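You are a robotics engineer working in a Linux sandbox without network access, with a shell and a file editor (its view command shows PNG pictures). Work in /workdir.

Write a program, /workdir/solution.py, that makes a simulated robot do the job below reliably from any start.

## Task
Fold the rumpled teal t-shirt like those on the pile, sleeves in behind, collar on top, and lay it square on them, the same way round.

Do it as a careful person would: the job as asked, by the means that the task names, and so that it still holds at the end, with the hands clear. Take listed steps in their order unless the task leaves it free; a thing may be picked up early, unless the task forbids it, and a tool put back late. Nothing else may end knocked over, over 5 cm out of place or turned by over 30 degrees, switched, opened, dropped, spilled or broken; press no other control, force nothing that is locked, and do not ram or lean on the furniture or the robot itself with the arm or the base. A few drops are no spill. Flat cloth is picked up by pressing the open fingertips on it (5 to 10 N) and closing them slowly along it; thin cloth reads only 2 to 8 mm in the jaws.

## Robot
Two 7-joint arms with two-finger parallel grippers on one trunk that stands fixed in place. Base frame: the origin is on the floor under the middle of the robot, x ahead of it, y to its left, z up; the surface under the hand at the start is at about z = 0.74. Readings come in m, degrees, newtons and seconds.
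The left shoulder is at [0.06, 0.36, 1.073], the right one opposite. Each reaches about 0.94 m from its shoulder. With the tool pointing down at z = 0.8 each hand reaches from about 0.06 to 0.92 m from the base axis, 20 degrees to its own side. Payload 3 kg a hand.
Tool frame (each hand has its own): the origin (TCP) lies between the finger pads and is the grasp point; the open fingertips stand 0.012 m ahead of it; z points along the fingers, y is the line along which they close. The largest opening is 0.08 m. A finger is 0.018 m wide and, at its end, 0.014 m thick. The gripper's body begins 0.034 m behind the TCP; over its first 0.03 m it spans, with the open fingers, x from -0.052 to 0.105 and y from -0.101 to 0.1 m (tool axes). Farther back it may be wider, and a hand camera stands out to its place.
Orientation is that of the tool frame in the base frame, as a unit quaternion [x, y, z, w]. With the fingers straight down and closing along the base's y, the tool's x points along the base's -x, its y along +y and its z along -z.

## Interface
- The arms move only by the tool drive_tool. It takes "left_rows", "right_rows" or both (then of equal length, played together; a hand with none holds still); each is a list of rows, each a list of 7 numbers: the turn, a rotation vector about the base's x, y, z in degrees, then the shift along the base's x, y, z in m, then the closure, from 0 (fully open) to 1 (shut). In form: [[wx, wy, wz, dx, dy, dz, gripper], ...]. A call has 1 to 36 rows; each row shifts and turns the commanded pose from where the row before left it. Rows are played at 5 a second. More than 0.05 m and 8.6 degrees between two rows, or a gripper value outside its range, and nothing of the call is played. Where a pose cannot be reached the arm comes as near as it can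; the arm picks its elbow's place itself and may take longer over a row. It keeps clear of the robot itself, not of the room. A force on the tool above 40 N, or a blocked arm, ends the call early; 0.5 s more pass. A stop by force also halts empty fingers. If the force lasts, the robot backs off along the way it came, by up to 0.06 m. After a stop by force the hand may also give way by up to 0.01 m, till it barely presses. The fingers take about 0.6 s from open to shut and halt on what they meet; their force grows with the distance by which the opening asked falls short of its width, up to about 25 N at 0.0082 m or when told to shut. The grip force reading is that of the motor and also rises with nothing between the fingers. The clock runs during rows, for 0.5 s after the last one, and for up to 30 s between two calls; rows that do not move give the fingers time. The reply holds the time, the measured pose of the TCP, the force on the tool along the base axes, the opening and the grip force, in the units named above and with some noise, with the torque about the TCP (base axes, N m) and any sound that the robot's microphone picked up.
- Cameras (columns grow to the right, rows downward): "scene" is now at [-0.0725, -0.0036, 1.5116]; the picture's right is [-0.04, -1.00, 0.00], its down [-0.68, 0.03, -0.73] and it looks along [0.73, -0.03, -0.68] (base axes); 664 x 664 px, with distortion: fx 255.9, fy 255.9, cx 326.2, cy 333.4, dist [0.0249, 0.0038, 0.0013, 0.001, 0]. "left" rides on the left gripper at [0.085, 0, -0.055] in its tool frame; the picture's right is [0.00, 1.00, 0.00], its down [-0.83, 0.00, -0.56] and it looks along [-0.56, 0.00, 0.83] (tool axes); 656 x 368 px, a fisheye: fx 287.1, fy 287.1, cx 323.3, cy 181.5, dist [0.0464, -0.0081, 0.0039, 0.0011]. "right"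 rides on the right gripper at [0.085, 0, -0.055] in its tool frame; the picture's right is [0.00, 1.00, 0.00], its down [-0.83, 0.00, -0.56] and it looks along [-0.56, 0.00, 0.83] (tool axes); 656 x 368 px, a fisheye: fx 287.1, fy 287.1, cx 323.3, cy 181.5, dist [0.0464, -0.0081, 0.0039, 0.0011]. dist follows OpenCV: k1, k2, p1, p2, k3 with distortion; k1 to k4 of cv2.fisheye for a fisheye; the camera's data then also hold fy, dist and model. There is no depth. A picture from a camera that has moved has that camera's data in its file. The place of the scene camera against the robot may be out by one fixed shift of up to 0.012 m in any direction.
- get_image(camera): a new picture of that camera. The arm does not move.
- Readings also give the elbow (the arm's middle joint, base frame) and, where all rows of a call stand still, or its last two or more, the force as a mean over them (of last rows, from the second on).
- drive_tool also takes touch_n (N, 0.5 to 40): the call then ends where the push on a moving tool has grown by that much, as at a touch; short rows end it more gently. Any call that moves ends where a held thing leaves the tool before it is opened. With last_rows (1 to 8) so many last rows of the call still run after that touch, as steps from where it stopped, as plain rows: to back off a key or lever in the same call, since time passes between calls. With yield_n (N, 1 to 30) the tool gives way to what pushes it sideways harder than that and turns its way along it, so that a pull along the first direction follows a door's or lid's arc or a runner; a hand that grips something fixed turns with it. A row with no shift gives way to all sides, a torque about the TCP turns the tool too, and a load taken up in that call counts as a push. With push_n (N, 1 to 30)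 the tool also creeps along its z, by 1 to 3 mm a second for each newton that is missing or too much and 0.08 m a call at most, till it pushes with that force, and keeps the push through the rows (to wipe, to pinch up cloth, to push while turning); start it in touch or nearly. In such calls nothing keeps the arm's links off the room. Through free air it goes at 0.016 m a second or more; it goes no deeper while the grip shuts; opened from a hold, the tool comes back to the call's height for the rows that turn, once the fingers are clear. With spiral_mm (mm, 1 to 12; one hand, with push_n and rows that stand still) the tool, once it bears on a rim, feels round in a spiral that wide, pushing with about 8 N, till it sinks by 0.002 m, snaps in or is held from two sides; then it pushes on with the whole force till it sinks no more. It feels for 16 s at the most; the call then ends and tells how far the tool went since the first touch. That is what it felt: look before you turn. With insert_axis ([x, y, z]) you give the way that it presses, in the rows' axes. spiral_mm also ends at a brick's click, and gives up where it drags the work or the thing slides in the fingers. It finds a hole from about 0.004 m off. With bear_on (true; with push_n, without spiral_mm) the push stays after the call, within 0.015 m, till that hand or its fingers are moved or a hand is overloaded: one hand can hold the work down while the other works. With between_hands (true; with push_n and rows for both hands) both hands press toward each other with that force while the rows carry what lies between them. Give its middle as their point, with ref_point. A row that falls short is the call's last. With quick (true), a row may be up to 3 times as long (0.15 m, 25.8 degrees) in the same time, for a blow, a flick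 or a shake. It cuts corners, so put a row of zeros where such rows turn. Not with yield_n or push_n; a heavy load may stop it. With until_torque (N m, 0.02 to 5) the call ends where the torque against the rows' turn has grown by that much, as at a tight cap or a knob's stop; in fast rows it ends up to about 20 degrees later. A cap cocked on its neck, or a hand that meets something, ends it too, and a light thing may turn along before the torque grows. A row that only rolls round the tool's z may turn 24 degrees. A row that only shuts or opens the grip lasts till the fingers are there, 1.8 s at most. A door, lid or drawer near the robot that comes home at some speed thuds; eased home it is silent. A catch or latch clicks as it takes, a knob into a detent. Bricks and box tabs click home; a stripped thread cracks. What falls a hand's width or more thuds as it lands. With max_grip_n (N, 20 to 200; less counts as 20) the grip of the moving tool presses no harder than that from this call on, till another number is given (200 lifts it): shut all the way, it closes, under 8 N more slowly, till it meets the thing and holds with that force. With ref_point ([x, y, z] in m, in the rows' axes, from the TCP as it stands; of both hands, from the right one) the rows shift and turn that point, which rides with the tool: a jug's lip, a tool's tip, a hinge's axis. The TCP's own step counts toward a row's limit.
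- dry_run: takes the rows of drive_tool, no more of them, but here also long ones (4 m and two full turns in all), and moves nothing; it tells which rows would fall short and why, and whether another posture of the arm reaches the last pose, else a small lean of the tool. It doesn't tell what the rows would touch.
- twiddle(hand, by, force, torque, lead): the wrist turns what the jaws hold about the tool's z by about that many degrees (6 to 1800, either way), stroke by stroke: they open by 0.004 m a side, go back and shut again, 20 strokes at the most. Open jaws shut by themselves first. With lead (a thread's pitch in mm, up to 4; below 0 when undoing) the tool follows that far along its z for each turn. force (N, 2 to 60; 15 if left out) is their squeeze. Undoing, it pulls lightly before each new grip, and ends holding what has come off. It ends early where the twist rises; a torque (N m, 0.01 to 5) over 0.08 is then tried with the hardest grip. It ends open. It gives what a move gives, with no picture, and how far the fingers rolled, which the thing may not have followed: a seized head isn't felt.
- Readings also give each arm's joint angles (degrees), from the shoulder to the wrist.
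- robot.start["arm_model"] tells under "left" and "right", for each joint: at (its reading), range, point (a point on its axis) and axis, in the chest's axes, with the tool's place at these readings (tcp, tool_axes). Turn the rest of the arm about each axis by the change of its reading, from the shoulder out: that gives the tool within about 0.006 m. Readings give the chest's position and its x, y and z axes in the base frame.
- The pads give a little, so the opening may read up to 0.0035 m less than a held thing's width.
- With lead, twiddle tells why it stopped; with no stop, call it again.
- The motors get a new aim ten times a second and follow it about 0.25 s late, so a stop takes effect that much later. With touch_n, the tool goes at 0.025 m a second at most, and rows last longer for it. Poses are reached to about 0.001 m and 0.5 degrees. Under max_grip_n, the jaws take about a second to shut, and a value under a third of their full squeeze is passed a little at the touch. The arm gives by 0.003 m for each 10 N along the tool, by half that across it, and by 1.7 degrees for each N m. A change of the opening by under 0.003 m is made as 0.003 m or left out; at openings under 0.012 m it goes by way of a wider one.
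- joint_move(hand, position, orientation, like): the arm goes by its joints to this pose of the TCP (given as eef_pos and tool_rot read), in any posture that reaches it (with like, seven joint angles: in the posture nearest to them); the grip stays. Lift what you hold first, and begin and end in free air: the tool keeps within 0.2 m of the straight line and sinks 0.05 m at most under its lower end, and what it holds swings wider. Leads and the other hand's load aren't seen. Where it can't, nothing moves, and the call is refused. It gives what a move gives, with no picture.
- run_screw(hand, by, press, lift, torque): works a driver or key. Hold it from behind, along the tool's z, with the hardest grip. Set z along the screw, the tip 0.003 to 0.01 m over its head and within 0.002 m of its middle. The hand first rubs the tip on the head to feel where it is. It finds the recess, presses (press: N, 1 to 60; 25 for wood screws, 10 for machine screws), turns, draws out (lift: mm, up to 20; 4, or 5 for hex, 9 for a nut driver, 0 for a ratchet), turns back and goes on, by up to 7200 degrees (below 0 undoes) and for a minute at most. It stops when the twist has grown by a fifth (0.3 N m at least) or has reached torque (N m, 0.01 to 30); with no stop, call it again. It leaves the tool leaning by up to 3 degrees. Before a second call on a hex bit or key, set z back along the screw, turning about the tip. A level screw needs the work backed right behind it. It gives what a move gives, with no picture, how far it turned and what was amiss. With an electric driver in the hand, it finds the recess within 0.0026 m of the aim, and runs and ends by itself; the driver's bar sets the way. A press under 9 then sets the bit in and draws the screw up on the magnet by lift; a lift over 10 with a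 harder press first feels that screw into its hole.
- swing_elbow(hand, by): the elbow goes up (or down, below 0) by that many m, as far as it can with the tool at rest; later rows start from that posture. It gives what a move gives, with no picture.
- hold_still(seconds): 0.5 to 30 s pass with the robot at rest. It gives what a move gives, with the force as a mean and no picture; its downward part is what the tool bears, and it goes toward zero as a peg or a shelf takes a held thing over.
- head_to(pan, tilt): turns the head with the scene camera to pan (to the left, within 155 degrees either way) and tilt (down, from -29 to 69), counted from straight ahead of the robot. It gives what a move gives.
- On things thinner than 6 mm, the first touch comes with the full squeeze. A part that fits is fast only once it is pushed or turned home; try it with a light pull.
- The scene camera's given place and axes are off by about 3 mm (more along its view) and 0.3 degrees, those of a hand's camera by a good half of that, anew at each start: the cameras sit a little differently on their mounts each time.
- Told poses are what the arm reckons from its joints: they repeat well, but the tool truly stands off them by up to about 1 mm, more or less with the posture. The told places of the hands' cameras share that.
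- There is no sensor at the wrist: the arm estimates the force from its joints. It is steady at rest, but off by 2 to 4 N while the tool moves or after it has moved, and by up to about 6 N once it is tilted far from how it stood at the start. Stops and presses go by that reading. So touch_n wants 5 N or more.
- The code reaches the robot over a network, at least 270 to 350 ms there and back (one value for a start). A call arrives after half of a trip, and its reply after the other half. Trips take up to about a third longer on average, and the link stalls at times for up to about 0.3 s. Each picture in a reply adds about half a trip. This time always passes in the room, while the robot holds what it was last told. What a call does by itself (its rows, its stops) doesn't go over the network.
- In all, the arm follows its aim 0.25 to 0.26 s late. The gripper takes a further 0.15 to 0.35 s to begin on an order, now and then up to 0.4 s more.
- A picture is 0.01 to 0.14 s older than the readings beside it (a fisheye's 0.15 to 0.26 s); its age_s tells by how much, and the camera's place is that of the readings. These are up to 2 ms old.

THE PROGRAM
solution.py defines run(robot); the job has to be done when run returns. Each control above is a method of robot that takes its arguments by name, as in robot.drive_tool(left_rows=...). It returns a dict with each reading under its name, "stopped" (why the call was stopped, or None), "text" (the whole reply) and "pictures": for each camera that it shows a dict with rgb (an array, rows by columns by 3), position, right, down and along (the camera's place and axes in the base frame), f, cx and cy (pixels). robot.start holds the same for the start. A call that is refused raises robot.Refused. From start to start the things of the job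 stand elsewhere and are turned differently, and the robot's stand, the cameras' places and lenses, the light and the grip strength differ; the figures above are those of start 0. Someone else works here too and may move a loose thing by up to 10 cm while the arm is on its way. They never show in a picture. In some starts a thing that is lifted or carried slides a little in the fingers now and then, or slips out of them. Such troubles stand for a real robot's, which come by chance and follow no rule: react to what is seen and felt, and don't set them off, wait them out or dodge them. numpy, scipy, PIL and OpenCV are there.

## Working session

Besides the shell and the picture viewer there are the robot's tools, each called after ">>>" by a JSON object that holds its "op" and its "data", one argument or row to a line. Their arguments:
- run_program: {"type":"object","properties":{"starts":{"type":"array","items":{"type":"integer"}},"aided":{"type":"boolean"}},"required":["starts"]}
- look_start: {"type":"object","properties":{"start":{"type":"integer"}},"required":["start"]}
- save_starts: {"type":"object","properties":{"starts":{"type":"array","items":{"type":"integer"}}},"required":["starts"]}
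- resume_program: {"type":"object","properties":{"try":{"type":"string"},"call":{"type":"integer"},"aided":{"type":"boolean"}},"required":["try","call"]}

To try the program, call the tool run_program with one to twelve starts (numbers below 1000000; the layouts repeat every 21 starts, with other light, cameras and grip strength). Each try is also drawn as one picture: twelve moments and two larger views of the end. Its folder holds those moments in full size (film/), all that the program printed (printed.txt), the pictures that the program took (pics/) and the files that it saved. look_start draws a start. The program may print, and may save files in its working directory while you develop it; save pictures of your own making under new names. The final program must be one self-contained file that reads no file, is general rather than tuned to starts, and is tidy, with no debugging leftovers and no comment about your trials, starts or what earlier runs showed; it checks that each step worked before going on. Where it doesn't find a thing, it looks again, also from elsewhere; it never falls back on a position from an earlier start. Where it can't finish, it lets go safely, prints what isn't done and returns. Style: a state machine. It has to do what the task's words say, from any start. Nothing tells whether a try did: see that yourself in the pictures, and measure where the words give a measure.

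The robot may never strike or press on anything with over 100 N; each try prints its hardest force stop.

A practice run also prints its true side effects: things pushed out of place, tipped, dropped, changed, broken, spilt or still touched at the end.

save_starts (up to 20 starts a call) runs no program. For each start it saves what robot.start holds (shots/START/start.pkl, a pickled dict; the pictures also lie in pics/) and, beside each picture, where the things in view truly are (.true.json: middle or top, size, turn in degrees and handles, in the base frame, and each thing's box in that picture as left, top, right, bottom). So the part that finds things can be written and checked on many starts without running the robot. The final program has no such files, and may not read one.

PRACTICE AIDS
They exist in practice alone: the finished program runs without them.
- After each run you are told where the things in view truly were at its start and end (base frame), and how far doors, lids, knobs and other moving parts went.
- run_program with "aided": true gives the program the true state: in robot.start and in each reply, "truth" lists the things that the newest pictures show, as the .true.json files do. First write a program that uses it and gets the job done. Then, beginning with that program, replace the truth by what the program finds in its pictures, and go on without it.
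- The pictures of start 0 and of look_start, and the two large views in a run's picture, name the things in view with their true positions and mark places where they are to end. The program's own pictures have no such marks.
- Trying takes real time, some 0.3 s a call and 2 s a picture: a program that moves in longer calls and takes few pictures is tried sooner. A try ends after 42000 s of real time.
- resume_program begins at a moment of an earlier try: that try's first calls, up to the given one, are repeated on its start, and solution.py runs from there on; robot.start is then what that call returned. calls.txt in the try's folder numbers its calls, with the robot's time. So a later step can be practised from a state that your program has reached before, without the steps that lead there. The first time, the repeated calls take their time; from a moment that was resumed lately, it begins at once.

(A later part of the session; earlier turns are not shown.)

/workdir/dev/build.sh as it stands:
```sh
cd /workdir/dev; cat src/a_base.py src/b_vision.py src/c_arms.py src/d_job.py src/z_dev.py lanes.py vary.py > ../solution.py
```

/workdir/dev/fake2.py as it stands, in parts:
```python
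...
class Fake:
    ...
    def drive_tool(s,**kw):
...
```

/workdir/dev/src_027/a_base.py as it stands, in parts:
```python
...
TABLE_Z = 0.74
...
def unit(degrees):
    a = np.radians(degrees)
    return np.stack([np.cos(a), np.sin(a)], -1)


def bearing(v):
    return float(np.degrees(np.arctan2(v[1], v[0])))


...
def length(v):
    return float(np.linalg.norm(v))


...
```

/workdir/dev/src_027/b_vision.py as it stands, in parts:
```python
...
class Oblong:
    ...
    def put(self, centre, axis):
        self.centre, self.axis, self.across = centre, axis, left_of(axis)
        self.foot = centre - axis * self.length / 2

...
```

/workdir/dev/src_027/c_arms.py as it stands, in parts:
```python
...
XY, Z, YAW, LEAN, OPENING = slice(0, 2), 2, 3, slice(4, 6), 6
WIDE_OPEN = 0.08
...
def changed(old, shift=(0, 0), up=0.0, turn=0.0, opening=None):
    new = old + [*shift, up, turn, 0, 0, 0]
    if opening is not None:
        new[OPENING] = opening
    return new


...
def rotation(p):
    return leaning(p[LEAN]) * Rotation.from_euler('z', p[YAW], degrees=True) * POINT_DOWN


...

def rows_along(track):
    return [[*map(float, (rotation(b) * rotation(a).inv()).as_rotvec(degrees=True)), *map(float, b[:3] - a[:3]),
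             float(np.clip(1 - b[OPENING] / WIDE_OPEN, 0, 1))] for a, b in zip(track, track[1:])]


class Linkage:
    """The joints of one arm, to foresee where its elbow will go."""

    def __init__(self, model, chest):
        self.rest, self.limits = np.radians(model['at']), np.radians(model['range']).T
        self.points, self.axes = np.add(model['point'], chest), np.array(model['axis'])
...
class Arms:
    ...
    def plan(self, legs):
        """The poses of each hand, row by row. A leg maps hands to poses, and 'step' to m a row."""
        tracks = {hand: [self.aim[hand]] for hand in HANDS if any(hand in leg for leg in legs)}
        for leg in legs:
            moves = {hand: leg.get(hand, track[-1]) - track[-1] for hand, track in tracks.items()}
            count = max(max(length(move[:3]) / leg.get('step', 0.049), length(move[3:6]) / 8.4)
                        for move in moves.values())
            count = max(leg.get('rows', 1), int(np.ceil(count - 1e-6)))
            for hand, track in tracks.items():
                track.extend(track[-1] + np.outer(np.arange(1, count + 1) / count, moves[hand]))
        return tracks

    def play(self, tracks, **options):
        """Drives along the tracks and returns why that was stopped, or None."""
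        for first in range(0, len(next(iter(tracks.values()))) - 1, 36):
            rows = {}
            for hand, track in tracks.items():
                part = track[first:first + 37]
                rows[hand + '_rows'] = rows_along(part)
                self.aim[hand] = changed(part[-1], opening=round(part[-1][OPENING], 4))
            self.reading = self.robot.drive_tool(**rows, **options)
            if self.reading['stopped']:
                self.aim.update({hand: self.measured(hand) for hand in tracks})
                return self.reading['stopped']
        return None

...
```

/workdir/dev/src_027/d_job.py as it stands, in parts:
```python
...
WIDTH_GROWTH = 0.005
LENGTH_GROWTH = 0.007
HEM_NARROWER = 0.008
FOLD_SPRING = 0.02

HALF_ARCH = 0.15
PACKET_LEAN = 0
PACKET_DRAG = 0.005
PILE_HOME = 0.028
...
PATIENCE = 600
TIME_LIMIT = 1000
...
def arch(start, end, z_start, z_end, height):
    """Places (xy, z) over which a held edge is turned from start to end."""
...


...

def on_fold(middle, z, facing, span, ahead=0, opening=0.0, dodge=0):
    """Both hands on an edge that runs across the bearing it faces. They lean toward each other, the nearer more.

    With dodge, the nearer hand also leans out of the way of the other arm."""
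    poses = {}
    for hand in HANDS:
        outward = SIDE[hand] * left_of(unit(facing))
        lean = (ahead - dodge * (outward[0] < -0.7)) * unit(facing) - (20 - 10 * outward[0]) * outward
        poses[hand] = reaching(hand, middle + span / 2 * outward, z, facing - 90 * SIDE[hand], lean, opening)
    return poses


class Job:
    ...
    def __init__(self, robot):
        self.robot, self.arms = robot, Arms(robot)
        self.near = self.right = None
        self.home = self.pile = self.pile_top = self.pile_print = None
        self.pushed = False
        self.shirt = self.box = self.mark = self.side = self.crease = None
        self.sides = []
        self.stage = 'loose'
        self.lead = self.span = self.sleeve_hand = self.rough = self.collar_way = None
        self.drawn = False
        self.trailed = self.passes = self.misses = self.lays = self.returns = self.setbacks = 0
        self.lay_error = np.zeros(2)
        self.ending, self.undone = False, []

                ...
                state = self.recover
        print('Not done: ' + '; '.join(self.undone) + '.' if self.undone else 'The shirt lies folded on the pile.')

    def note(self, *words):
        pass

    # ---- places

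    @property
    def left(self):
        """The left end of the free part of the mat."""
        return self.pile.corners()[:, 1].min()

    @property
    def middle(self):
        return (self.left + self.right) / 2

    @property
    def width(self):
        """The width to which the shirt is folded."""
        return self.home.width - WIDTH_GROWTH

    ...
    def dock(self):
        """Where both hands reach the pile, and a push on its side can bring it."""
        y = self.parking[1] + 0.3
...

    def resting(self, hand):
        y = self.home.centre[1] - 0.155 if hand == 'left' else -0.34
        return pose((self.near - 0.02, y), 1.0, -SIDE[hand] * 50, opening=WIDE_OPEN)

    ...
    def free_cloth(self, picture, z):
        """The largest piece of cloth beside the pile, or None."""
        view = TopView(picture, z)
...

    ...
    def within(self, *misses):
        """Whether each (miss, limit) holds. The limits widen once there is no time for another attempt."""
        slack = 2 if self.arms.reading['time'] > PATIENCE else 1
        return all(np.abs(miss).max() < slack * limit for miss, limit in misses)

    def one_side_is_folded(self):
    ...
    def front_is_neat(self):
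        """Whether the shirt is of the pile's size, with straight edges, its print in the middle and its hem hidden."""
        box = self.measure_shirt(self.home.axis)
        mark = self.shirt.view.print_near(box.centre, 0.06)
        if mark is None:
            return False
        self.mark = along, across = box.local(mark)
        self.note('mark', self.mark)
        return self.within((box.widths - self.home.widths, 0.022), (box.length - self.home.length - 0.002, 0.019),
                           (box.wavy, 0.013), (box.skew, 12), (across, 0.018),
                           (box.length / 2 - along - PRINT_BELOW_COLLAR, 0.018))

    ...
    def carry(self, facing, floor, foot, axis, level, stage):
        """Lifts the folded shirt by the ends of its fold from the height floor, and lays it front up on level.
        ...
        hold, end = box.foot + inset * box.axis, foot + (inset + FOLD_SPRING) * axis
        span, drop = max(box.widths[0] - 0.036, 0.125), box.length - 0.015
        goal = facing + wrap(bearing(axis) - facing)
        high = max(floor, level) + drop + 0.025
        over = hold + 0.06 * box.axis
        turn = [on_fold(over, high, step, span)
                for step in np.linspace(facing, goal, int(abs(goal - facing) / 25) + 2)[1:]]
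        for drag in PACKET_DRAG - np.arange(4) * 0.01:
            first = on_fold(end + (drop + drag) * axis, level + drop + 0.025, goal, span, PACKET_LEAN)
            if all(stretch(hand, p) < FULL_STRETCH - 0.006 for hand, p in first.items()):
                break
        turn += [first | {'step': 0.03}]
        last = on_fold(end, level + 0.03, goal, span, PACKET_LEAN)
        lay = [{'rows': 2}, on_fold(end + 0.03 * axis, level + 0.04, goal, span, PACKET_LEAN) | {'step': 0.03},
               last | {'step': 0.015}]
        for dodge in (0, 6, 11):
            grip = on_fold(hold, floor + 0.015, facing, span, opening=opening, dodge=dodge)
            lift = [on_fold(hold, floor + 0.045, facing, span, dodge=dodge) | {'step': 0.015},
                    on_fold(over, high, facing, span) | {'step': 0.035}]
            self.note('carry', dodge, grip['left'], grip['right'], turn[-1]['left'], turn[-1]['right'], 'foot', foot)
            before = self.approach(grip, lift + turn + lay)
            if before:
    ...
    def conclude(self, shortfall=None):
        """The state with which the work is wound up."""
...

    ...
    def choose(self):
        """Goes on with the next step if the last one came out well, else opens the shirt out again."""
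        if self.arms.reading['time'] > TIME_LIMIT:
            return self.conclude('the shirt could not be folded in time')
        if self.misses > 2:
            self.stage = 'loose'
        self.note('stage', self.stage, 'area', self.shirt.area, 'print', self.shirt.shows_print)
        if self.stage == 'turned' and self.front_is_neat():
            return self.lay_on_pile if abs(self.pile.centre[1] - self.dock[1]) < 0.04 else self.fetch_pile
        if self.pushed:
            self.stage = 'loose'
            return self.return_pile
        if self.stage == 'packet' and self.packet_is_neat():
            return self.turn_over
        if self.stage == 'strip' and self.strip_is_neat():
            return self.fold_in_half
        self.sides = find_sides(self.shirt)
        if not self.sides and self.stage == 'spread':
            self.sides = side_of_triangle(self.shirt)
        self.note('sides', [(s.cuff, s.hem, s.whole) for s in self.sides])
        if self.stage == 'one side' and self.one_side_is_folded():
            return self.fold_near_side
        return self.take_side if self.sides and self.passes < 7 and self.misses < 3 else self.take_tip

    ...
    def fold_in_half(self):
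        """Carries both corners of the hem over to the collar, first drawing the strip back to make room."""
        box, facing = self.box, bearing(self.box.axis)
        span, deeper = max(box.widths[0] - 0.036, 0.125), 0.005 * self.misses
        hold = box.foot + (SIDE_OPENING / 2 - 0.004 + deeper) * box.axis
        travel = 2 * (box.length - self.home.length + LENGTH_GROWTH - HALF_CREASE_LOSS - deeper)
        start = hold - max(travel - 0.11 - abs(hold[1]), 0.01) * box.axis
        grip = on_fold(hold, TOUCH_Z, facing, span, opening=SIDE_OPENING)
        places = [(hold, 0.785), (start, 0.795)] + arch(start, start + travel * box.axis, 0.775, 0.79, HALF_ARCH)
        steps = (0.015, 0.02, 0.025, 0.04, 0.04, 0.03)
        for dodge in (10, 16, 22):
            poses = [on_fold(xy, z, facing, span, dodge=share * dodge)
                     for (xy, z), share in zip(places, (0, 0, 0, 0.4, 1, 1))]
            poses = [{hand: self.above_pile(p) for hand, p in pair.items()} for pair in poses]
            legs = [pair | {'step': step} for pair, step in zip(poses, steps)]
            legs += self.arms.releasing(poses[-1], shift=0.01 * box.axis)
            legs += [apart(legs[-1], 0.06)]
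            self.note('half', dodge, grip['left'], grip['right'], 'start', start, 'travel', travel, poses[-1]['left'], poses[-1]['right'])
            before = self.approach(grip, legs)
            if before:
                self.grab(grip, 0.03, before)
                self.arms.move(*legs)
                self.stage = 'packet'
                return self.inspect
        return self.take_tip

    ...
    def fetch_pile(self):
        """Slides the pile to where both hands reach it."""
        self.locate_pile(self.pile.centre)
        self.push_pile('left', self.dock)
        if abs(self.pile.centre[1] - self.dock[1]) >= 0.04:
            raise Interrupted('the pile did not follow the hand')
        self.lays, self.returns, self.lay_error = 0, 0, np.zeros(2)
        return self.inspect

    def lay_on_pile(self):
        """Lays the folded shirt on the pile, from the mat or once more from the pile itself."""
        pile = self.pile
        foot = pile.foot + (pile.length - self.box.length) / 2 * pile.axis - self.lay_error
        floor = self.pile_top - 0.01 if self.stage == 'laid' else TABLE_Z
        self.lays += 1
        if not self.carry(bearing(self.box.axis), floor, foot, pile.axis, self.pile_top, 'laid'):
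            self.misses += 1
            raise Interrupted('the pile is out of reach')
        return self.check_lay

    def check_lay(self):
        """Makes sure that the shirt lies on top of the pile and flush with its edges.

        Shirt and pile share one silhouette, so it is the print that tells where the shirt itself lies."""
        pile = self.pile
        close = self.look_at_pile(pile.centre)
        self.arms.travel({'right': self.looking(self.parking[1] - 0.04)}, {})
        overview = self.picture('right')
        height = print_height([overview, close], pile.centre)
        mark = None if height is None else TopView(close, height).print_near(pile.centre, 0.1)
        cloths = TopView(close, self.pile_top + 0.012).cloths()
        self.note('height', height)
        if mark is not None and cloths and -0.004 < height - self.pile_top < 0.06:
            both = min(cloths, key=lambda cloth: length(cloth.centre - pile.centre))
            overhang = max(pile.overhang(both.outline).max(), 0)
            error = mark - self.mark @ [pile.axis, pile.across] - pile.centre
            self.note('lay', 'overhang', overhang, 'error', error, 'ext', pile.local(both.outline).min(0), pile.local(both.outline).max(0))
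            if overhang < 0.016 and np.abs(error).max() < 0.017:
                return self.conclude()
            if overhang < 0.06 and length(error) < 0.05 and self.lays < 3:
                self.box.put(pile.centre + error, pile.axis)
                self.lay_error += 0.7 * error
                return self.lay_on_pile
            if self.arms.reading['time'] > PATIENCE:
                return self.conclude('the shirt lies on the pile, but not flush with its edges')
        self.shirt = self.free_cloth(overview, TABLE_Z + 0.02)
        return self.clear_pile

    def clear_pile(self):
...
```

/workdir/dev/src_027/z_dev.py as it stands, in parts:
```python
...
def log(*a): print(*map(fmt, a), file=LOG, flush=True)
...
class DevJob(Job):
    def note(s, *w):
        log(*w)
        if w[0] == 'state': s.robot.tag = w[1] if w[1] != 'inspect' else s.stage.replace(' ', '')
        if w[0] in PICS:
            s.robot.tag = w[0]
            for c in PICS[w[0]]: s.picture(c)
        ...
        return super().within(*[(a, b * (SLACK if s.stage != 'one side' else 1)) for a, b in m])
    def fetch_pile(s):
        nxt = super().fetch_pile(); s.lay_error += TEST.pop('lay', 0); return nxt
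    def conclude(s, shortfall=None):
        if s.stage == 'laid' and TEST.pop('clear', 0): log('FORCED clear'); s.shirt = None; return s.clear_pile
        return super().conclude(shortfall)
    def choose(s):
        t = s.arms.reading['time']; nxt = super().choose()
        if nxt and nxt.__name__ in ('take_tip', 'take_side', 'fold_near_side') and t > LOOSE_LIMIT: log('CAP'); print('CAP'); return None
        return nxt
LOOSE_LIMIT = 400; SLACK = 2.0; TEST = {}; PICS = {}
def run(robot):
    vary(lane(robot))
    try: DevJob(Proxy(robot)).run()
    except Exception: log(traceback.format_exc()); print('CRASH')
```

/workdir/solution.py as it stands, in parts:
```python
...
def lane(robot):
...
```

View /workdir/dev/o.png

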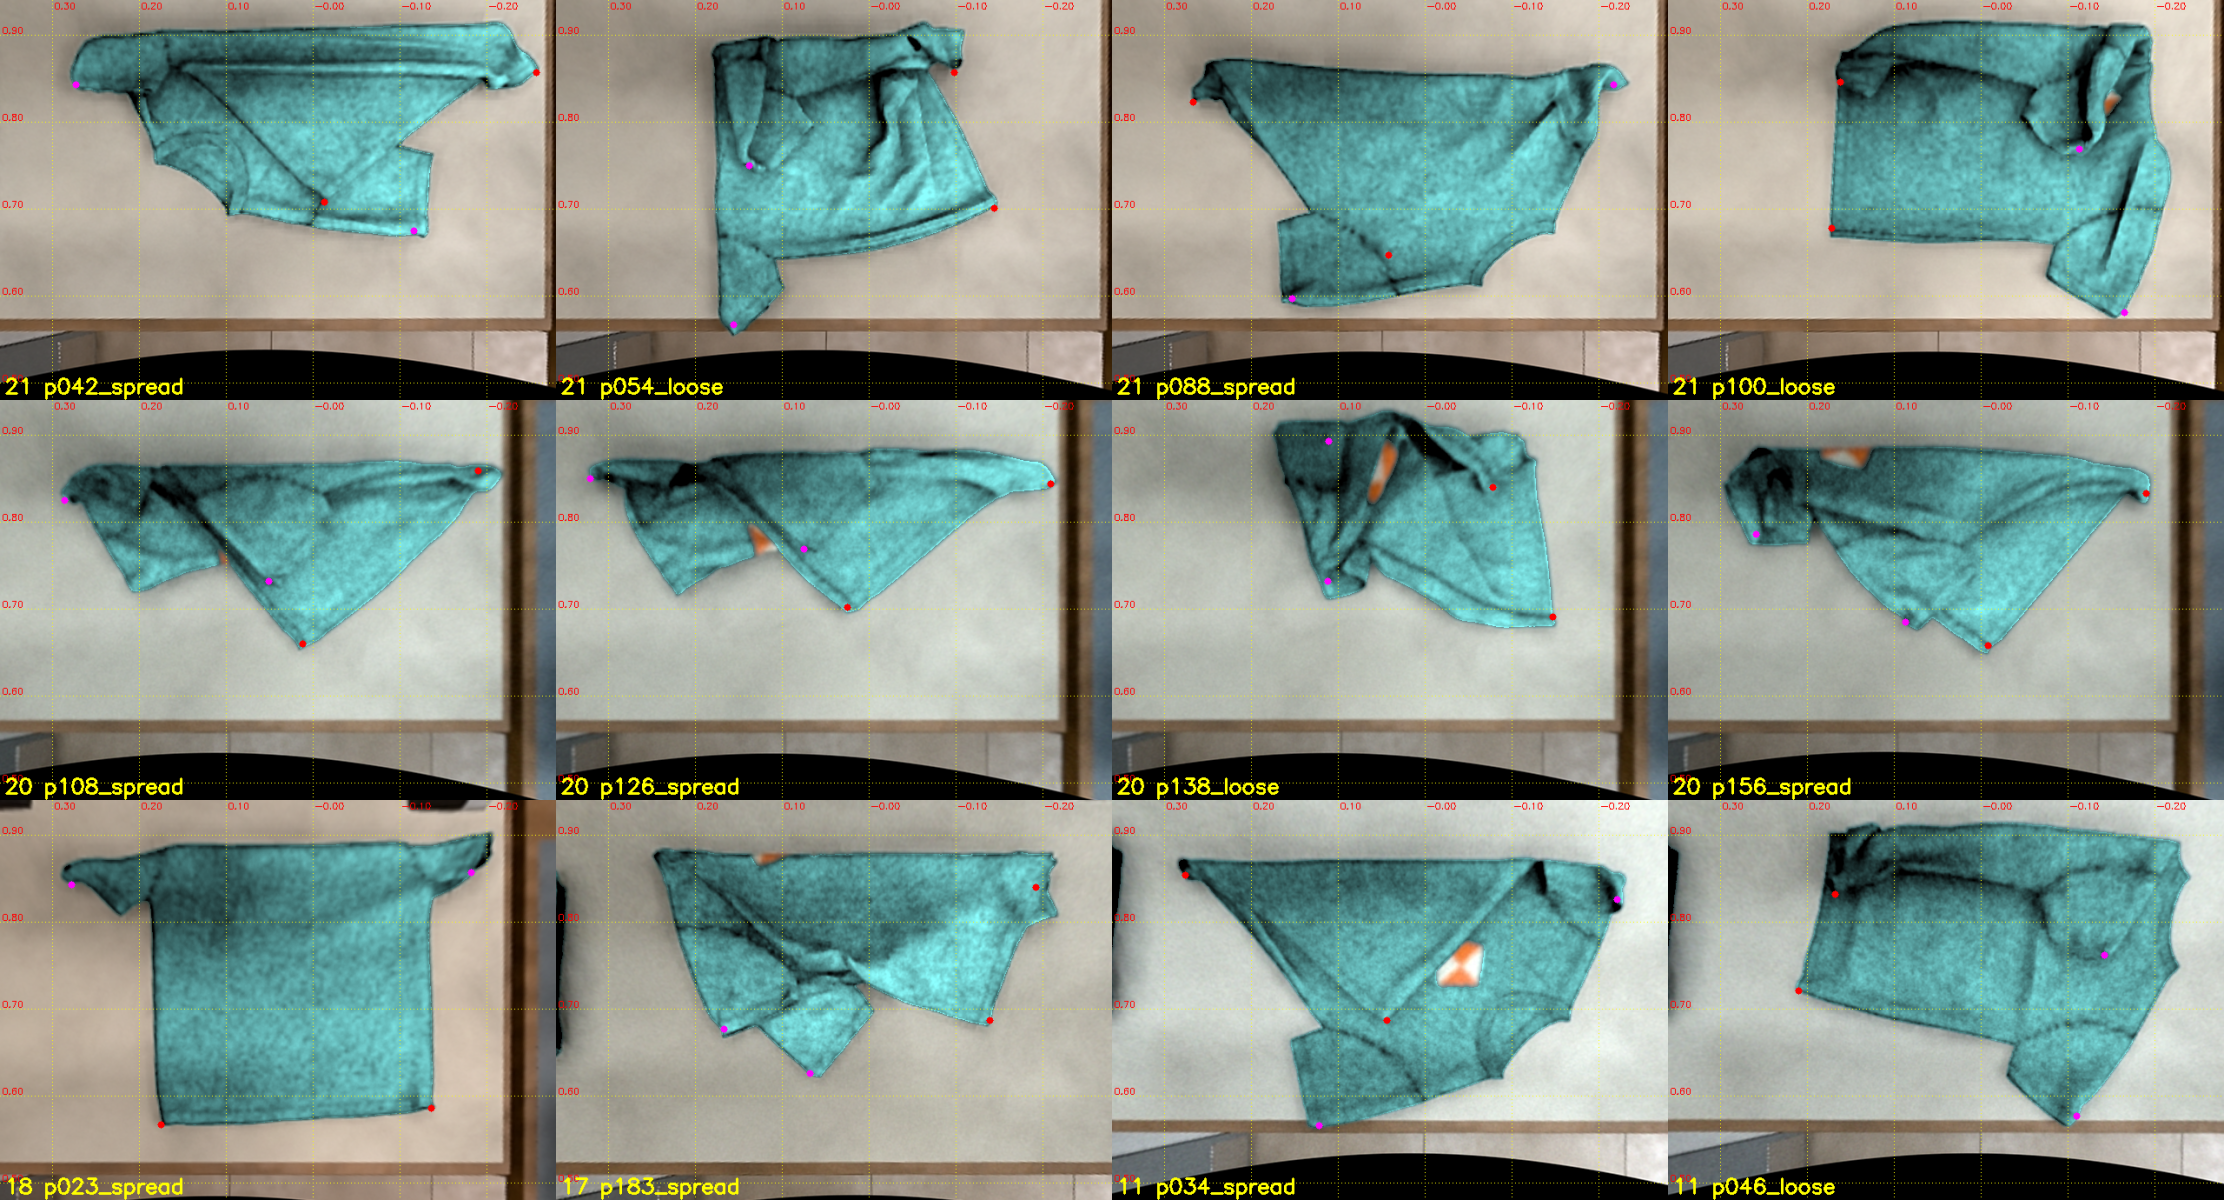

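```bash
cd /workdir/dev; python3 - <<'E'
import re
def sub(path, pairs):
    s=open(path).read()
    for a,b in pairs:
        assert s.count(a)==1,(path,a,s.count(a))
        s=s.replace(a,b)
    open(path,'w').write(s)
sub('src/c_arms.py',[
('''def rows_along(track):
    return [[*map(float, (rotation(b) * rotation(a).inv()).as_rotvec(degrees=True)), *map(float, b[:3] - a[:3]),
             float(np.clip(1 - b[OPENING] / WIDE_OPEN, 0, 1))] for a, b in zip(track, track[1:])]
''','''def rows_along(track):
    return [[*map(float, (rotation(b) * rotation(a).inv()).as_rotvec(degrees=True)), *map(float, b[:3] - a[:3]),
             float(np.clip(1 - b[OPENING] / WIDE_OPEN, 0, 1))] for a, b in zip(track, track[1:])]


def rows_needed(start, end, step):
    """Into how many equal rows a move has to be cut, so that none shifts or turns too far."""
    fastest_turn = 8 * max(length(row[:3]) for row in rows_along(np.linspace(start, end, 9)))
    return int(np.ceil(max(length(end[:3] - start[:3]) / step, fastest_turn / 8.4) - 1e-6))
'''),
('''            moves = {hand: leg.get(hand, track[-1]) - track[-1] for hand, track in tracks.items()}
            count = max(max(length(move[:3]) / leg.get('step', 0.049), length(move[3:6]) / 8.4)
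                        for move in moves.values())
            count = max(leg.get('rows', 1), int(np.ceil(count - 1e-6)))
            for hand, track in tracks.items():
                track.extend(track[-1] + np.outer(np.arange(1, count + 1) / count, moves[hand]))
''','''            moves = {hand: (track[-1], leg.get(hand, track[-1])) for hand, track in tracks.items()}
            count = max(leg.get('rows', 1), *(rows_needed(*move, leg.get('step', 0.049)) for move in moves.values()))
            for hand, track in tracks.items():
                track.extend(np.linspace(*moves[hand], count + 1)[1:])
'''),
('''            rows = {}
            for hand, track in tracks.items():
                part = track[first:first + 37]
                rows[hand + '_rows'] = rows_along(part)
                self.aim[hand] = changed(part[-1], opening=round(part[-1][OPENING], 4))
            self.reading = self.robot.drive_tool(**rows, **options)
''','''            parts = {hand: track[first:first + 37] for hand, track in tracks.items()}
            rows = {hand + '_rows': rows_along(part) for hand, part in parts.items()}
            self.reading = self.robot.drive_tool(**rows, **options)
            for hand, part in parts.items():
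                self.aim[hand] = changed(part[-1], opening=round(part[-1][OPENING], 4))
'''),
])
sub('src/d_job.py',[
('LENGTH_GROWTH = 0.007','LENGTH_GROWTH = 0.003'),
('FOLD_SPRING = 0.02\n','FOLD_SPRING = 0.024\n'),
('HALF_ARCH = 0.15\nPACKET_LEAN = 0\n','HALF_ARCH = 0.15\nHALF_DRIFT = np.array([0.004, 0])\n'),
('def on_fold(middle, z, facing, span, ahead=0, opening=0.0, dodge=0):','def on_fold(middle, z, facing, span, opening=0.0, dodge=0):'),
('lean = (ahead - dodge * (outward[0] < -0.7)) * unit(facing) - (20','lean = -dodge * (outward[0] < -0.7) * unit(facing) - (20'),
('goal, span, PACKET_LEAN)\n            if all','goal, span)\n            if all'),
('last = on_fold(end, level + 0.03, goal, span, PACKET_LEAN)','last = on_fold(end, level + 0.03, goal, span)'),
('''        lay = [{'rows': 2}, on_fold(end + 0.03 * axis, level + 0.04, goal, span, PACKET_LEAN) | {'step': 0.03},''','''        lay = [{'rows': 2}, on_fold(end + 0.03 * axis, level + 0.04, goal, span) | {'step': 0.03},'''),
('''        self.trailed = self.passes = self.misses = self.lays = self.returns = self.setbacks = 0
        self.lay_error = np.zeros(2)
''','''        self.trailed = self.passes = self.misses = self.returns = self.setbacks = self.worst_miss = 0
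'''),
('''        slack = 2 if self.arms.reading['time'] > PATIENCE else 1
        return all(np.abs(miss).max() < slack * limit for miss, limit in misses)
''','''        self.worst_miss = max(np.abs(miss).max() / limit for miss, limit in misses)
        return self.worst_miss < (2 if self.arms.reading['time'] > PATIENCE else 1)
'''),
('(box.length - self.home.length - 0.002, 0.019)','(box.length - self.home.length, 0.022)'),
('''        places = [(hold, 0.785), (start, 0.795)] + arch(start, start + travel * box.axis, 0.775, 0.79, HALF_ARCH)
''','''        end = start + travel * box.axis - HALF_DRIFT
        places = [(hold, 0.785), (start, 0.795)] + arch(start, end, 0.775, 0.79, HALF_ARCH)
'''),
('        self.lays, self.returns, self.lay_error = 0, 0, np.zeros(2)\n','        self.returns = 0\n'),
('''        """Lays the folded shirt on the pile, from the mat or once more from the pile itself."""
        pile = self.pile
        foot = pile.foot + (pile.length - self.box.length) / 2 * pile.axis - self.lay_error
        floor = self.pile_top - 0.01 if self.stage == 'laid' else TABLE_Z
        self.lays += 1
        if not self.carry(bearing(self.box.axis), floor, foot, pile.axis, self.pile_top, 'laid'):
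''','''        """Lays the folded shirt on the pile, middle on middle."""
        pile = self.pile
        foot = pile.centre - self.box.length / 2 * pile.axis
        if not self.carry(bearing(self.box.axis), TABLE_Z, foot, pile.axis, self.pile_top, 'laid'):
'''),
('''        self.note('height', height)
''','''        self.shirt = self.free_cloth(overview, TABLE_Z + 0.02)
        self.note('height', height)
'''),
('''            if overhang < 0.016 and np.abs(error).max() < 0.017:
                return self.conclude()
            if overhang < 0.06 and length(error) < 0.05 and self.lays < 3:
                self.box.put(pile.centre + error, pile.axis)
                self.lay_error += 0.7 * error
                return self.lay_on_pile
            if self.arms.reading['time'] > PATIENCE:
                return self.conclude('the shirt lies on the pile, but not flush with its edges')
        self.shirt = self.free_cloth(overview, TABLE_Z + 0.02)
        return self.clear_pile
''','''            if overhang < 0.018 and np.abs(error).max() < 0.019:
                return self.conclude('the shirt is less neat than those on the pile' if self.worst_miss > 1 else None)
            if self.arms.reading['time'] > TIME_LIMIT - 100:
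                return self.conclude('the shirt lies on the pile, but not flush with its edges')
            if overhang < 0.06 and length(error) < 0.05:
                self.box.put(pile.centre + error, pile.axis)
                return self.take_back
        return self.clear_pile

    def take_back(self):
        """Carries a shirt that has missed the pile's edges back to the mat, to be measured and laid anew."""
        if not self.carry(bearing(self.box.axis), self.pile_top - 0.01, self.parking, self.home.axis, TABLE_Z, 'laid'):
            return self.clear_pile
        self.stage = 'turned'
        return self.inspect
'''),
])
sub('src/z_dev.py',[
('''    def fetch_pile(s):
        nxt = super().fetch_pile(); s.lay_error += TEST.pop('lay', 0); return nxt
''','''    def carry(s, facing, floor, foot, axis, level, stage):
        return super().carry(facing, floor, foot + (TEST.pop('lay', 0) if level > 0.76 else 0), axis, level, stage)
'''),
('LOOSE_LIMIT = 400; SLACK = 2.0','LOOSE_LIMIT = 2000; SLACK = 1.0'),
])
E
cat > vary.py <<'E'
def vary(k):
    pass
E
cat lanes.py | head -20; sh build.sh; cat fake2.py
```

```text
LANES={(0.51, 0.32, 1.01, 0.55, -0.14, 1.06): 0, (0.43, 0.31, 1.07, 0.5, -0.17, 1.0): 1, (0.59, 0.24, 1.08, 0.65, -0.24, 1.08): 2, (0.54, 0.36, 1.05, 0.51, -0.13, 1.03): 3, (0.45, 0.25, 1.03, 0.6, -0.12, 1.05): 4, (0.57, 0.37, 1.04, 0.55, -0.13, 1.02): 5, (0.5, 0.35, 1.05, 0.64, -0.11, 1.07): 6, (0.58, 0.26, 1.07, 0.57, -0.22, 1.05): 7, (0.64, 0.25, 1.02, 0.56, -0.23, 1.02): 8, (0.6, 0.34, 1.08, 0.53, -0.26, 1.09): 9, (0.49, 0.17, 1.08, 0.65, -0.22, 1.03): 10, (0.47, 0.24, 1.02, 0.66, -0.21, 1.05): 11, (0.47, 0.25, 1.05, 0.62, -0.14, 1.04): 12, (0.57, 0.26, 1.06, 0.62, -0.2, 1.0): 13, (0.47, 0.27, 1.04, 0.62, -0.23, 1.0): 14, (0.52, 0.23, 1.07, 0.59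, -0.24, 1.03): 15, (0.48, 0.25, 1.1, 0.5, -0.18, 1.09): 16, (0.56, 0.21, 1.01, 0.53, -0.27, 1.08): 17, (0.49, 0.29, 1.04, 0.64, -0.13, 1.01): 18, (0.52, 0.39, 1.09, 0.52, -0.09, 1.0): 19, (0.51, 0.25, 1.08, 0.56, -0.15, 1.07): 20, (0.48, 0.21, 1.07, 0.59, -0.2, 1.08): 21, (0.5, 0.29, 1.03, 0.66, -0.22, 1.04): 22, (0.61, 0.34, 1.0, 0.57, -0.24, 1.04): 42}
def lane(robot):
    v=np.array(list(robot.start['left_eef_pos'])+list(robot.start['right_eef_pos']))
    return min(LANES.items(),key=lambda kv:np.linalg.norm(np.array(kv[0])-v))[1]
"""kinematic stand-in with scripted silhouettes: crashes, row limits, reach, clearances"""
import numpy; numpy.set_printoptions(suppress=True,linewidth=200)
import pickle,sys,numpy as np,os,json,glob,cv2,time
from scipy.spatial.transform import Rotation as Rot
sys.path.insert(0,'/workdir/dev')
from cam import load
from ik import Arm
ARM={h:Arm(h) for h in('left','right')}
SRC=sys.argv[1]
class Fake:
    class Refused(Exception): pass
    def __init__(s,k,ns):
        s.ns=ns; s.k=k
        s.start=pickle.load(open(f'/workdir/shots/{k}/start.pkl','rb')); s.st=dict(s.start); s.st['stopped']=None; s.st['text']='time:'
        s.first=load(glob.glob(f'/workdir/runs/005_start{k}/p01*.png')[0]); s.npic=0; s.rel={}; s.job=None; s.said=set(); s.gap={}; s.swings=[]
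        s.yaw={h:0.0 for h in ('left','right')}
    def dry_run(s,**kw):
        s.st['time']+=.35; ok=True; ns=s.ns; Q={h:np.radians(s.st[h+'_joint angles']) for h in ARM}
        cur={h:[np.array(s.st[h+'_eef_pos']),Rot.from_quat(s.st[h+'_tool_rot'])] for h in ARM}
        for h in ARM:
            rows=kw.get(h+'_rows') or []; assert len(rows)<=36 and sum(np.linalg.norm(r[3:6]) for r in rows)<4 and sum(np.linalg.norm(r[:3]) for r in rows)<720
            for r in rows:
                cur[h][0]=cur[h][0]+r[3:6]; cur[h][1]=Rot.from_rotvec(r[:3],degrees=True)*cur[h][1]
                Q[h]=ARM[h].step(Q[h],cur[h][0],cur[h][1].as_matrix(),it=8)
                if np.linalg.norm(ARM[h].fk(Q[h])[0]-cur[h][0])>0.004: ok=False
        return {'text':'every row is in reach' if ok else 'short','stopped':None}
    def joint_move(s,hand,position,orientation,like):
        q=ARM[hand].step(np.radians(like),np.array(position),Rot.from_quat(orientation).as_matrix(),it=30)
        s.st[hand+'_joint angles']=np.degrees(q).tolist(); s.st[hand+'_elbow']=ARM[hand].fk(q)[2][3].tolist(); s.st['time']+=2; s.swings.append((s.state,hand[0],round(np.degrees(q[2])))); s.st['stopped']=None
        return dict(s.st)
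    def hold_still(s,seconds): s.st['time']+=seconds+.35; return dict(s.st)
    def get_image(s,camera):
        s.st['time']+=0.45; s.npic+=1
        if s.state=='survey':
            if s.st['left_eef_pos'][1]<0.3: return {'text':'','stopped':None,'pictures':{camera:s.first}}
            return {'text':'','stopped':None,'pictures':{camera:load(glob.glob(f'/workdir/runs/005_start{s.k}/p0[23]_tip_left.png')[0])}}
        if s.job.stage=='loose' and s.prev=='draw_nearer': return {'text':'','stopped':None,'pictures':{camera:{**s.first,'position':np.add(s.first['position'],[-0.04,-0.08,0]),'fake':1,'cam':camera}}}
        if s.job.stage=='loose' and s.prev=='survey': return {'text':'','stopped':None,'pictures':{camera:s.first}}
        return {'text':'','stopped':None,'pictures':{camera:{**s.first,'fake':1,'cam':camera}}}
    def warn(s,what,*a):
        key=(what,s.state,a[0])
        if key not in s.said: s.said.add(key); print('  ',s.k,s.state,what,*a)
    def drive_tool(s,**kw):
        ns=s.ns; J=s.job; cur={}
        for h in ('left','right'): cur[h]=[np.array(s.st[h+'_eef_pos']),Rot.from_quat(s.st[h+'_tool_rot'])]
        n=len(kw.get('left_rows') or kw['right_rows']); assert 1<=n<=36; stop=None
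        for i in range(n):
            P={}
            for h in cur:
                rows=kw.get(h+'_rows')
                if rows:
                    assert len(rows)==n; r=rows[i]
                    assert np.linalg.norm(r[:3])<=8.6 and np.linalg.norm(r[3:6])<=0.05 and 0<=r[6]<=1,r
                    cur[h][0]=cur[h][0]+r[3:6]; cur[h][1]=Rot.from_rotvec(r[:3],degrees=True)*cur[h][1]
                    if s.st[h+'_grip_width']<0.0061 and r[6]<0.99: s.rel[h]=cur[h][0][:2].copy()
                    s.st[h+'_grip_width']=max(0.006,0.08*(1-r[6]))
                p,R=cur[h]
                if 'touch_n' in kw and i==5 and p[2]>1: stop='the force changed by as much'
                if 'touch_n' in kw and p[2]<0.755 and rows: p[2]=0.755; stop='the force changed by as much'
                ax=R.apply([0,0,1]); lean=np.degrees(np.arccos(min(1,-ax[2])))*ax[:2]/max(1e-9,np.linalg.norm(ax[:2]))
                yaw=ns['bearing']((ns['leaning'](lean).inv()*R).apply([-1,0,0])); s.yaw[h]+=ns['wrap'](yaw-s.yaw[h])
                P[h]=q=ns['pose'](p[:2],p[2],s.yaw[h],lean)
                if not rows: continue
                jq=ARM[h].step(np.radians(s.st[h+'_joint angles']),p,R.as_matrix()); s.st[h+'_joint angles']=np.degrees(jq).tolist(); x,_,JP,_=ARM[h].fk(jq); s.st[h+'_elbow']=JP[3].tolist()
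                if np.linalg.norm(x-p)>0.006: s.warn('IK',h,np.round(q,3),np.round(np.degrees(jq)),round(np.linalg.norm(x-p),3))
                if h=='left' and J and J.home is not None:
                    py=J.home.centre[1]; hx=J.home.centre[0]+0.011-0.373; e=JP[3]; seg=e+np.linspace(0,1,24)[:,None]*(JP[5]-e); near=seg[np.abs(seg[:,0]-hx)<0.03]
                    m=min(py+0.10-0.13-e[1], np.hypot(max(0,abs(e[0]-hx)-0.065),max(0,py+0.04-0.13-e[1]))+min(0,py+0.04-0.13-e[1])*(abs(e[0]-hx)<0.065), py+0.04-0.09-near[:,1].max(initial=-1))
                    if m<s.gap.get(s.state,(9,))[0]: s.gap[s.state]=(round(float(m),3),np.round(e[:2],2).tolist(),np.round(p,2).tolist(),round(np.degrees(jq[2])))
                sp=ns['stretch'](h,q)
                if sp>0.708: s.warn('REACH',h,round(sp,3),np.round(q,3))
                if not -205<ns['SIDE'][h]*(q[3]-ns['heading'](h,q[:2]))<115: s.warn('YAW',h,np.round(q,3))
                body=p+R.apply([[x,y,z] for x,y in((.105,.03),(.105,-.03),(-.04,.1),(-.04,-.1),(.03,.1),(.03,-.1)) for z in (-.034,)]+[[x,y,-.2] for x,y in((.07,0),(-.07,0),(0,.07),(0,-.07))])
                if J and J.pile is not None:
                    if (body[body[:,0]>J.near-0.03][:,2]<0.743).any(): s.warn('TABLE',h,np.round(q,3),round(body[:,2].min(),3))
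                    if ((body[:,0]<J.near+0.0)&(body[:,1]>(J.home or J.pile).centre[1]+0.05)).any(): s.warn('DOOR',h,np.round(q,3))
                    if not J.clear_of_pile(q): s.warn('PILE',h,np.round(q,3))
            if ns['clearance'](P)<0.11: s.warn('CLOSE','',round(ns['clearance'](P),3),np.round(P['left'],2),np.round(P['right'],2))
            s.st['time']+=0.2
            if stop: break
        for h in cur: s.st[h+'_eef_pos']=cur[h][0].tolist(); s.st[h+'_tool_rot']=cur[h][1].as_quat().tolist()
        s.st['time']+=0.9; s.st['stopped']=stop
        return dict(s.st)
def scripted(f,ns):
    J=f.job; H=ns['HALF_SHIRT']; whole=np.vstack([H,H[::-1]*[-1,1]]); lo=ns['left_of']; tw=ns['towards']
    if f.state=='trail':
        a=J.arms.aim[J.lead][:2]; d=tw(a,np.array([J.near+0.06,J.middle-0.19*ns['SIDE'][J.lead]])); L=0.36 if J.trailed<1+f.k%2 else 0.46
        return [np.array([a,a+d*L/2+lo(d)*.06,a+d*L,a+d*L/2-lo(d)*.06])]
    if f.prev=='draw_nearer':
        a=f.rel['left']; return [np.array([a+[0,-.02],a+[.05,.15],a+[0,.22],a+[-.1,.15]])]
    if f.prev=='spread':
        h='left' if f.k//2%2 else 'right'; a,b=f.rel[h],f.rel[ns['OTHER'][h]]
        A,B=np.array([.142,.42]),np.array([-.233,.122]); d=tw(A,B); loc=np.c_[(whole-A)@d,(whole-A)@lo(d)]
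        e=tw(a,b); n=lo(e)*-np.sign(lo(e)[0]); out=[]
        for sg in (1,-1):
            Q=loc*[1,sg]; C=[]
            for p,q in zip(Q,np.roll(Q,-1,0)):
                if p[1]>=0: C.append(p)
                if p[1]*q[1]<0: C.append(p+(q-p)*p[1]/(p[1]-q[1]))
            C=np.array(C); out.append(a+C[:,:1]*e+C[:,1:]*n)
        return out
    if f.prev=='fold_far_side' or f.state=='fold_far_side':
        sl=J.sleeve_hand; e=ns['SIDE'][sl]; c=max(J.near+0.225,0.76); y=f.rel.get(sl,np.zeros(2))[1]+e*0.124
        w=whole.copy(); w[:,0]=np.minimum(w[:,0],0.0925)
        return [np.c_[c+w[:,0],y-e*w[:,1]]]
    if J.stage in('turned','laid'):
        a=J.home.axis; c=lo(a)*0.088; p=J.parking if J.stage=='turned' else J.pile.foot+(0.025*a if J.lays==1 and f.k%4==1 else 0)
        f.mark=p+0.118*a
        return [np.array([p+c,p-c,p-c+0.232*a,p+c+0.232*a])]
    e=J.collar_way; hy=f.hem=(f.rel['right' if e>0 else 'left'][1]-e*0.014) if f.prev=='fold_near_side' else f.hem; x=max(J.near+0.012,0.545)+0.083
    w=whole.copy(); w[:,0]=np.clip(w[:,0],-0.083,0.083)
    if f.prev=='fold_in_half': w[:,1]=np.minimum(w[:,1],0.228); hy=f.rel['left'][1]-e*0.41
    return [np.c_[x+w[:,0],hy+e*(0.434-w[:,1])]]
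os.makedirs('/tmp/fk',exist_ok=True); os.chdir('/tmp/fk')
for k in map(int,sys.argv[2:]):
    ns={}; exec(compile(open(SRC).read(),'solution.py','exec'),ns); f=Fake(k,ns); f.state=f.prev=None
    TV=ns['TopView']; init=TV.__init__
    def fake_init(self,picture,z):
        init(self,picture,z)
        if 'fake' not in picture: return
        self.teal&=False; self.orange&=False; m=np.zeros(self.teal.shape,np.uint8); f.mark=None
        for P in scripted(f,ns): cv2.fillPoly(m,[np.round(ns['to_cells'](P)[:,::-1]).astype(np.int32)],1)
        self.teal|=m>0
        for p in (f.mark, f.job.pile_print if f.job.stage!='laid' else None):
            if p is not None: self.orange|=np.linalg.norm(ns['GRID']-p,axis=-1)<0.02
        if picture['cam']=='scene' and f.k%3==0 and f.flips==1: self.orange|=m>0
    TV.__init__=fake_init; f.flips=0
    DJ=ns['DevJob']; note=DJ.note; ph=ns['print_height']
    def flp(s,place):
        import copy
        s.look_at_pile(place); p=copy.copy(s.pile); d=place-p.centre; p.centre=p.centre+d; p.foot=p.foot+d; s.pile=p; s.pile_print=p.centre-[0.019,0]
    DJ.locate_pile=flp
    ns['print_height']=lambda pics,g: ph(pics,g) if f.state=='survey' else 0.79
    def nt(s,*w):
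        f.job=s
        if w[0]=='state':
            if f.state not in('inspect','choose'): f.prev=f.state
            f.state=w[1]; f.flips+=w[1]=='fold_far_side'
        note(s,*w)
    DJ.note=nt; t=time.process_time(); ns['run'](f); print(k,'time %.0f'%f.st['time'],'cpu %.1f'%(time.process_time()-t),f.state,f.swings,''.join('\n      %s %s'%(k,v) for k,v in f.gap.items() if v[0]<0.035))
    os.system(f'cp log.txt log{k}.txt')
```

```bash
cd /workdir/dev; sed -i 's/(0.025\*a if J.lays==1 and f.k%4==1 else 0)/(0.025*a if not getattr(f,"tb",0) and f.k%4==1 else 0)/; s/            f.state=w\[1\]; f.flips/            f.tb=getattr(f,"tb",0)+(w[1]=="take_back"); f.state=w[1]; f.flips/' fake2.py; python3 fake2.py /workdir/solution.py 0 1 2 3 5 6 7 2>&1 | cut -c1-220; grep -E "^state" /tmp/fk/log1.txt | awk '{printf "%s ",$2}'; grep -c Traceback /tmp/fk/log[0-7].txt
```

```text
   0 fold_in_half CLOSE  0.089 [ 0.6  -0.12  0.84  0.   30.    0.    0.  ] [  0.73  -0.12   0.84 180.   -10.    -0.     0.  ]
   0 return_pile PILE left [   0.649    0.098    0.757 -100.023    4.525   25.603    0.   ]
The shirt lies folded on the pile.
0 time 271 cpu 10.2 finish [('survey', 'l', -9), ('fold_near_side', 'l', 1), ('fold_in_half', 'l', -18), ('fetch_pile', 'l', -11), ('fetch_pile', 'l', -49), ('fetch_pile', 'l', 4), ('return_pile', 'l', -10)] 
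      fetch_pile (0.012, [0.39, 0.38], [0.81, 0.6, 0.76], -43)
      return_pile (0.034, [0.34, 0.37], [0.78, 0.45, 1.05], -16)
   1 fold_in_half CLOSE  0.093 [ 0.56 -0.12  0.84  0.   30.   -0.    0.  ] [  0.7   -0.12   0.84 180.   -10.    -0.     0.  ]
   1 return_pile PILE left [  0.639   0.149   0.757 -97.442   3.368  25.781   0.   ]
The shirt lies folded on the pile.
1 time 342 cpu 17.8 finish [('fold_far_side', 'l', 0), ('fetch_pile', 'l', -9), ('fetch_pile', 'l', -52), ('fetch_pile', 'l', 4)] 
      fetch_pile (0.033, [0.29, 0.43], [0.73, 0.51, 1.05], 11)
   2 fold_in_half CLOSE  0.068 [   0.7     0.19    0.84 -180.    -10.     -0.      0.  ] [ 0.56  0.19  0.84  0.   30.    0.    0.  ]
   2 return_pile PILE left [  0.633   0.092   0.757 -99.39    4.242  25.652   0.   ]
The shirt lies folded on the pile.
2 time 272 cpu 10.0 finish [('survey', 'l', -28), ('take_tip', 'l', 1), ('take_side', 'l', -8), ('fold_in_half', 'r', -49), ('inspect', 'l', 0), ('fetch_pile', 'l', -22), ('fetch_pile', 'l', -52), ('fetch_pile', 'l', -5)
      trail (0.023, [0.0, 0.38], [0.42, 0.28, 1.0], -5)
      spread (0.023, [0.32, 0.33], [0.68, 0.26, 0.79], 3)
      take_side (0.019, [0.37, 0.33], [0.82, 0.25, 0.83], 8)
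      fold_far_side (0.019, [0.37, 0.33], [0.82, 0.25, 0.83], 8)
      fold_in_half (0.026, [0.34, 0.32], [0.7, 0.23, 0.8], 6)
      fetch_pile (0.018, [0.32, 0.33], [0.76, 0.41, 0.89], -17)
      lay_on_pile (0.013, [0.35, 0.34], [0.83, 0.22, 1.03], 2)
      finish (0.014, [0.09, 0.39], [0.5, 0.28, 1.0], -32)
   3 fold_in_half CLOSE  0.101 [   0.7     0.24    0.84 -180.     -7.5    -0.      0.  ] [ 0.56  0.18  0.84 -0.   22.5  -0.    0.  ]
   3 return_pile PILE left [  0.638   0.149   0.757 -97.54    3.412  25.775   0.   ]
The shirt lies folded on the pile.
3 time 302 cpu 9.9 finish [('fold_in_half', 'r', -49), ('inspect', 'l', 0), ('fetch_pile', 'l', 0), ('fetch_pile', 'l', -52), ('fetch_pile', 'l', 4), ('check_lay', 'r', 0)] 
      fetch_pile (0.028, [0.32, 0.42], [0.76, 0.51, 0.89], 5)
   5 fold_in_half CLOSE  0.093 [ 0.56 -0.12  0.84  0.   30.   -0.    0.  ] [  0.7   -0.12   0.84 180.   -10.    -0.     0.  ]
   5 return_pile PILE left [  0.64    0.085   0.757 -94.954   2.242  25.861   0.   ]
The shirt lies folded on the pile.
5 time 348 cpu 14.4 finish [('survey', 'l', 1), ('fold_in_half', 'l', -28), ('turn_over', 'r', -21), ('fetch_pile', 'l', -18), ('fetch_pile', 'l', -52), ('fetch_pile', 'l', 4)] 
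      fetch_pile (0.025, [0.32, 0.37], [0.76, 0.46, 0.89], -7)
      return_pile (0.031, [0.29, 0.38], [0.73, 0.46, 1.05], -5)
   6 fold_in_half CLOSE  0.101 [   0.73    0.24    0.84 -180.     -7.5    -0.      0.  ] [ 0.6   0.18  0.84 -0.   22.5   0.    0.  ]
The shirt lies folded on the pile.
6 time 276 cpu 12.3 finish [('fold_in_half', 'r', -45), ('fetch_pile', 'l', -49), ('fetch_pile', 'l', 4)] 
   7 fold_in_half CLOSE  0.065 [   0.73    0.19    0.84 -180.    -10.      0.      0.  ] [ 0.6   0.19  0.84 -0.   30.   -0.    0.  ]
   7 return_pile PILE left [   0.663    0.095    0.757 -100.983    4.953   25.524    0.   ]
The shirt lies folded on the pile.
7 time 292 cpu 13.2 finish [('survey', 'l', -46), ('take_tip', 'l', 1), ('trail', 'l', 0), ('fold_in_half', 'r', -45), ('fetch_pile', 'l', -49), ('fetch_pile', 'l', -4), ('lay_on_pile', 'l', -34), ('return_pile', 'l', -3
      trail (0.029, [0.38, 0.32], [0.85, 0.27, 0.8], -3)
      spread (0.027, [0.36, 0.32], [0.85, 0.27, 0.9], -3)
      take_side (0.02, [0.37, 0.33], [0.83, 0.25, 0.83], 7)
      fold_far_side (0.02, [0.37, 0.33], [0.83, 0.25, 0.83], 7)
      fold_in_half (0.029, [0.35, 0.32], [0.73, 0.23, 0.8], 6)
      fetch_pile (-0.004, [0.39, 0.35], [0.81, 0.56, 0.76], -44)
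      return_pile (0.034, [0.34, 0.33], [0.78, 0.41, 1.05], -40)
survey inspect choose take_tip trail trail spread inspect choose take_side fold_far_side inspect choose take_side fold_far_side inspect choose fold_near_side inspect choose fold_in_half inspect choose turn_over inspect choose fetch_pile inspect choose lay_on_pile check_lay take_back inspect choose lay_on_pile check_lay return_pile return_pile finish /tmp/fk/log0.txt:0
/tmp/fk/log1.txt:0
/tmp/fk/log2.txt:0
/tmp/fk/log3.txt:0
/tmp/fk/log4.txt:0
/tmp/fk/log5.txt:0
/tmp/fk/log6.txt:0
/tmp/fk/log7.txt:0
```

```bash
cd /workdir/dev; python3 - <<'E'
def sub(path, pairs):
    s=open(path).read()
    for a,b in pairs:
        assert s.count(a)==1,(path,a,s.count(a))
        s=s.replace(a,b)
    open(path,'w').write(s)
sub('src/d_job.py',[
('''    def resting(self, hand):
''','''    @property
    def docked(self):
        return self.pile.centre[1] < self.dock[1] + 0.04

    def resting(self, hand):
'''),
('return self.lay_on_pile if abs(self.pile.centre[1] - self.dock[1]) < 0.04 else self.fetch_pile','return self.lay_on_pile if self.docked else self.fetch_pile'),
('        if abs(self.pile.centre[1] - self.dock[1]) >= 0.04:\n','        if not self.docked:\n'),
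('FOLD_SPRING = 0.024\n','FOLD_SPRING = 0.024\nFOLD_BULGE = 0.008\n'),
('self.box.put(pile.centre + error, pile.axis)','self.box.put(pile.centre + error - FOLD_BULGE * pile.axis, pile.axis)'),
])
sub('src/z_dev.py',[
("        if w[0] == 'state': s.robot.tag","        if w[0] == 'lay': s.err = w[4]\n        if w[0] == 'state': s.robot.tag"),
("        return super().conclude(shortfall)\n","""        if s.stage == 'laid' and not shortfall and not s.ending and s.arms.reading['time'] < 420 and TEST.pop('back', 0):
            log('FORCED back'); s.box.put(s.pile.centre + s.err - FOLD_BULGE * s.pile.axis, s.pile.axis); s.forced = True; return s.take_back
        return super().conclude(shortfall)
"""),
("t > LOOSE_LIMIT:","(t > LOOSE_LIMIT or getattr(s, 'forced', 0)):"),
('LOOSE_LIMIT = 2000','LOOSE_LIMIT = 520'),
("    vary(lane(robot))\n","    vary(robot)\n"),
])
E
cat > vary.py <<'E'
def vary(robot):
    V = dict(TEST={'back': 1} if int(robot.start['left_eef_pos'][0] * 1000) % 5 < 2 else {})
    globals().update(V); log('lane', V)
E
sh build.sh; python3 fake2.py /workdir/solution.py 0 1 2 2>&1 | grep -E "time|Not|lies|CRASH" | cut -c1-100; cp -r src src_028
```

```text
The shirt lies folded on the pile.
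0 time 271 cpu 11.6 finish [('survey', 'l', -9), ('fold_near_side', 'l', 1), ('fold_in_half', 'l', -
The shirt lies folded on the pile.
1 time 342 cpu 14.7 finish [('fold_far_side', 'l', 0), ('fetch_pile', 'l', -9), ('fetch_pile', 'l', 
The shirt lies folded on the pile.
2 time 272 cpu 12.0 finish [('survey', 'l', -28), ('take_tip', 'l', 1), ('take_side', 'l', -8), ('fo
```

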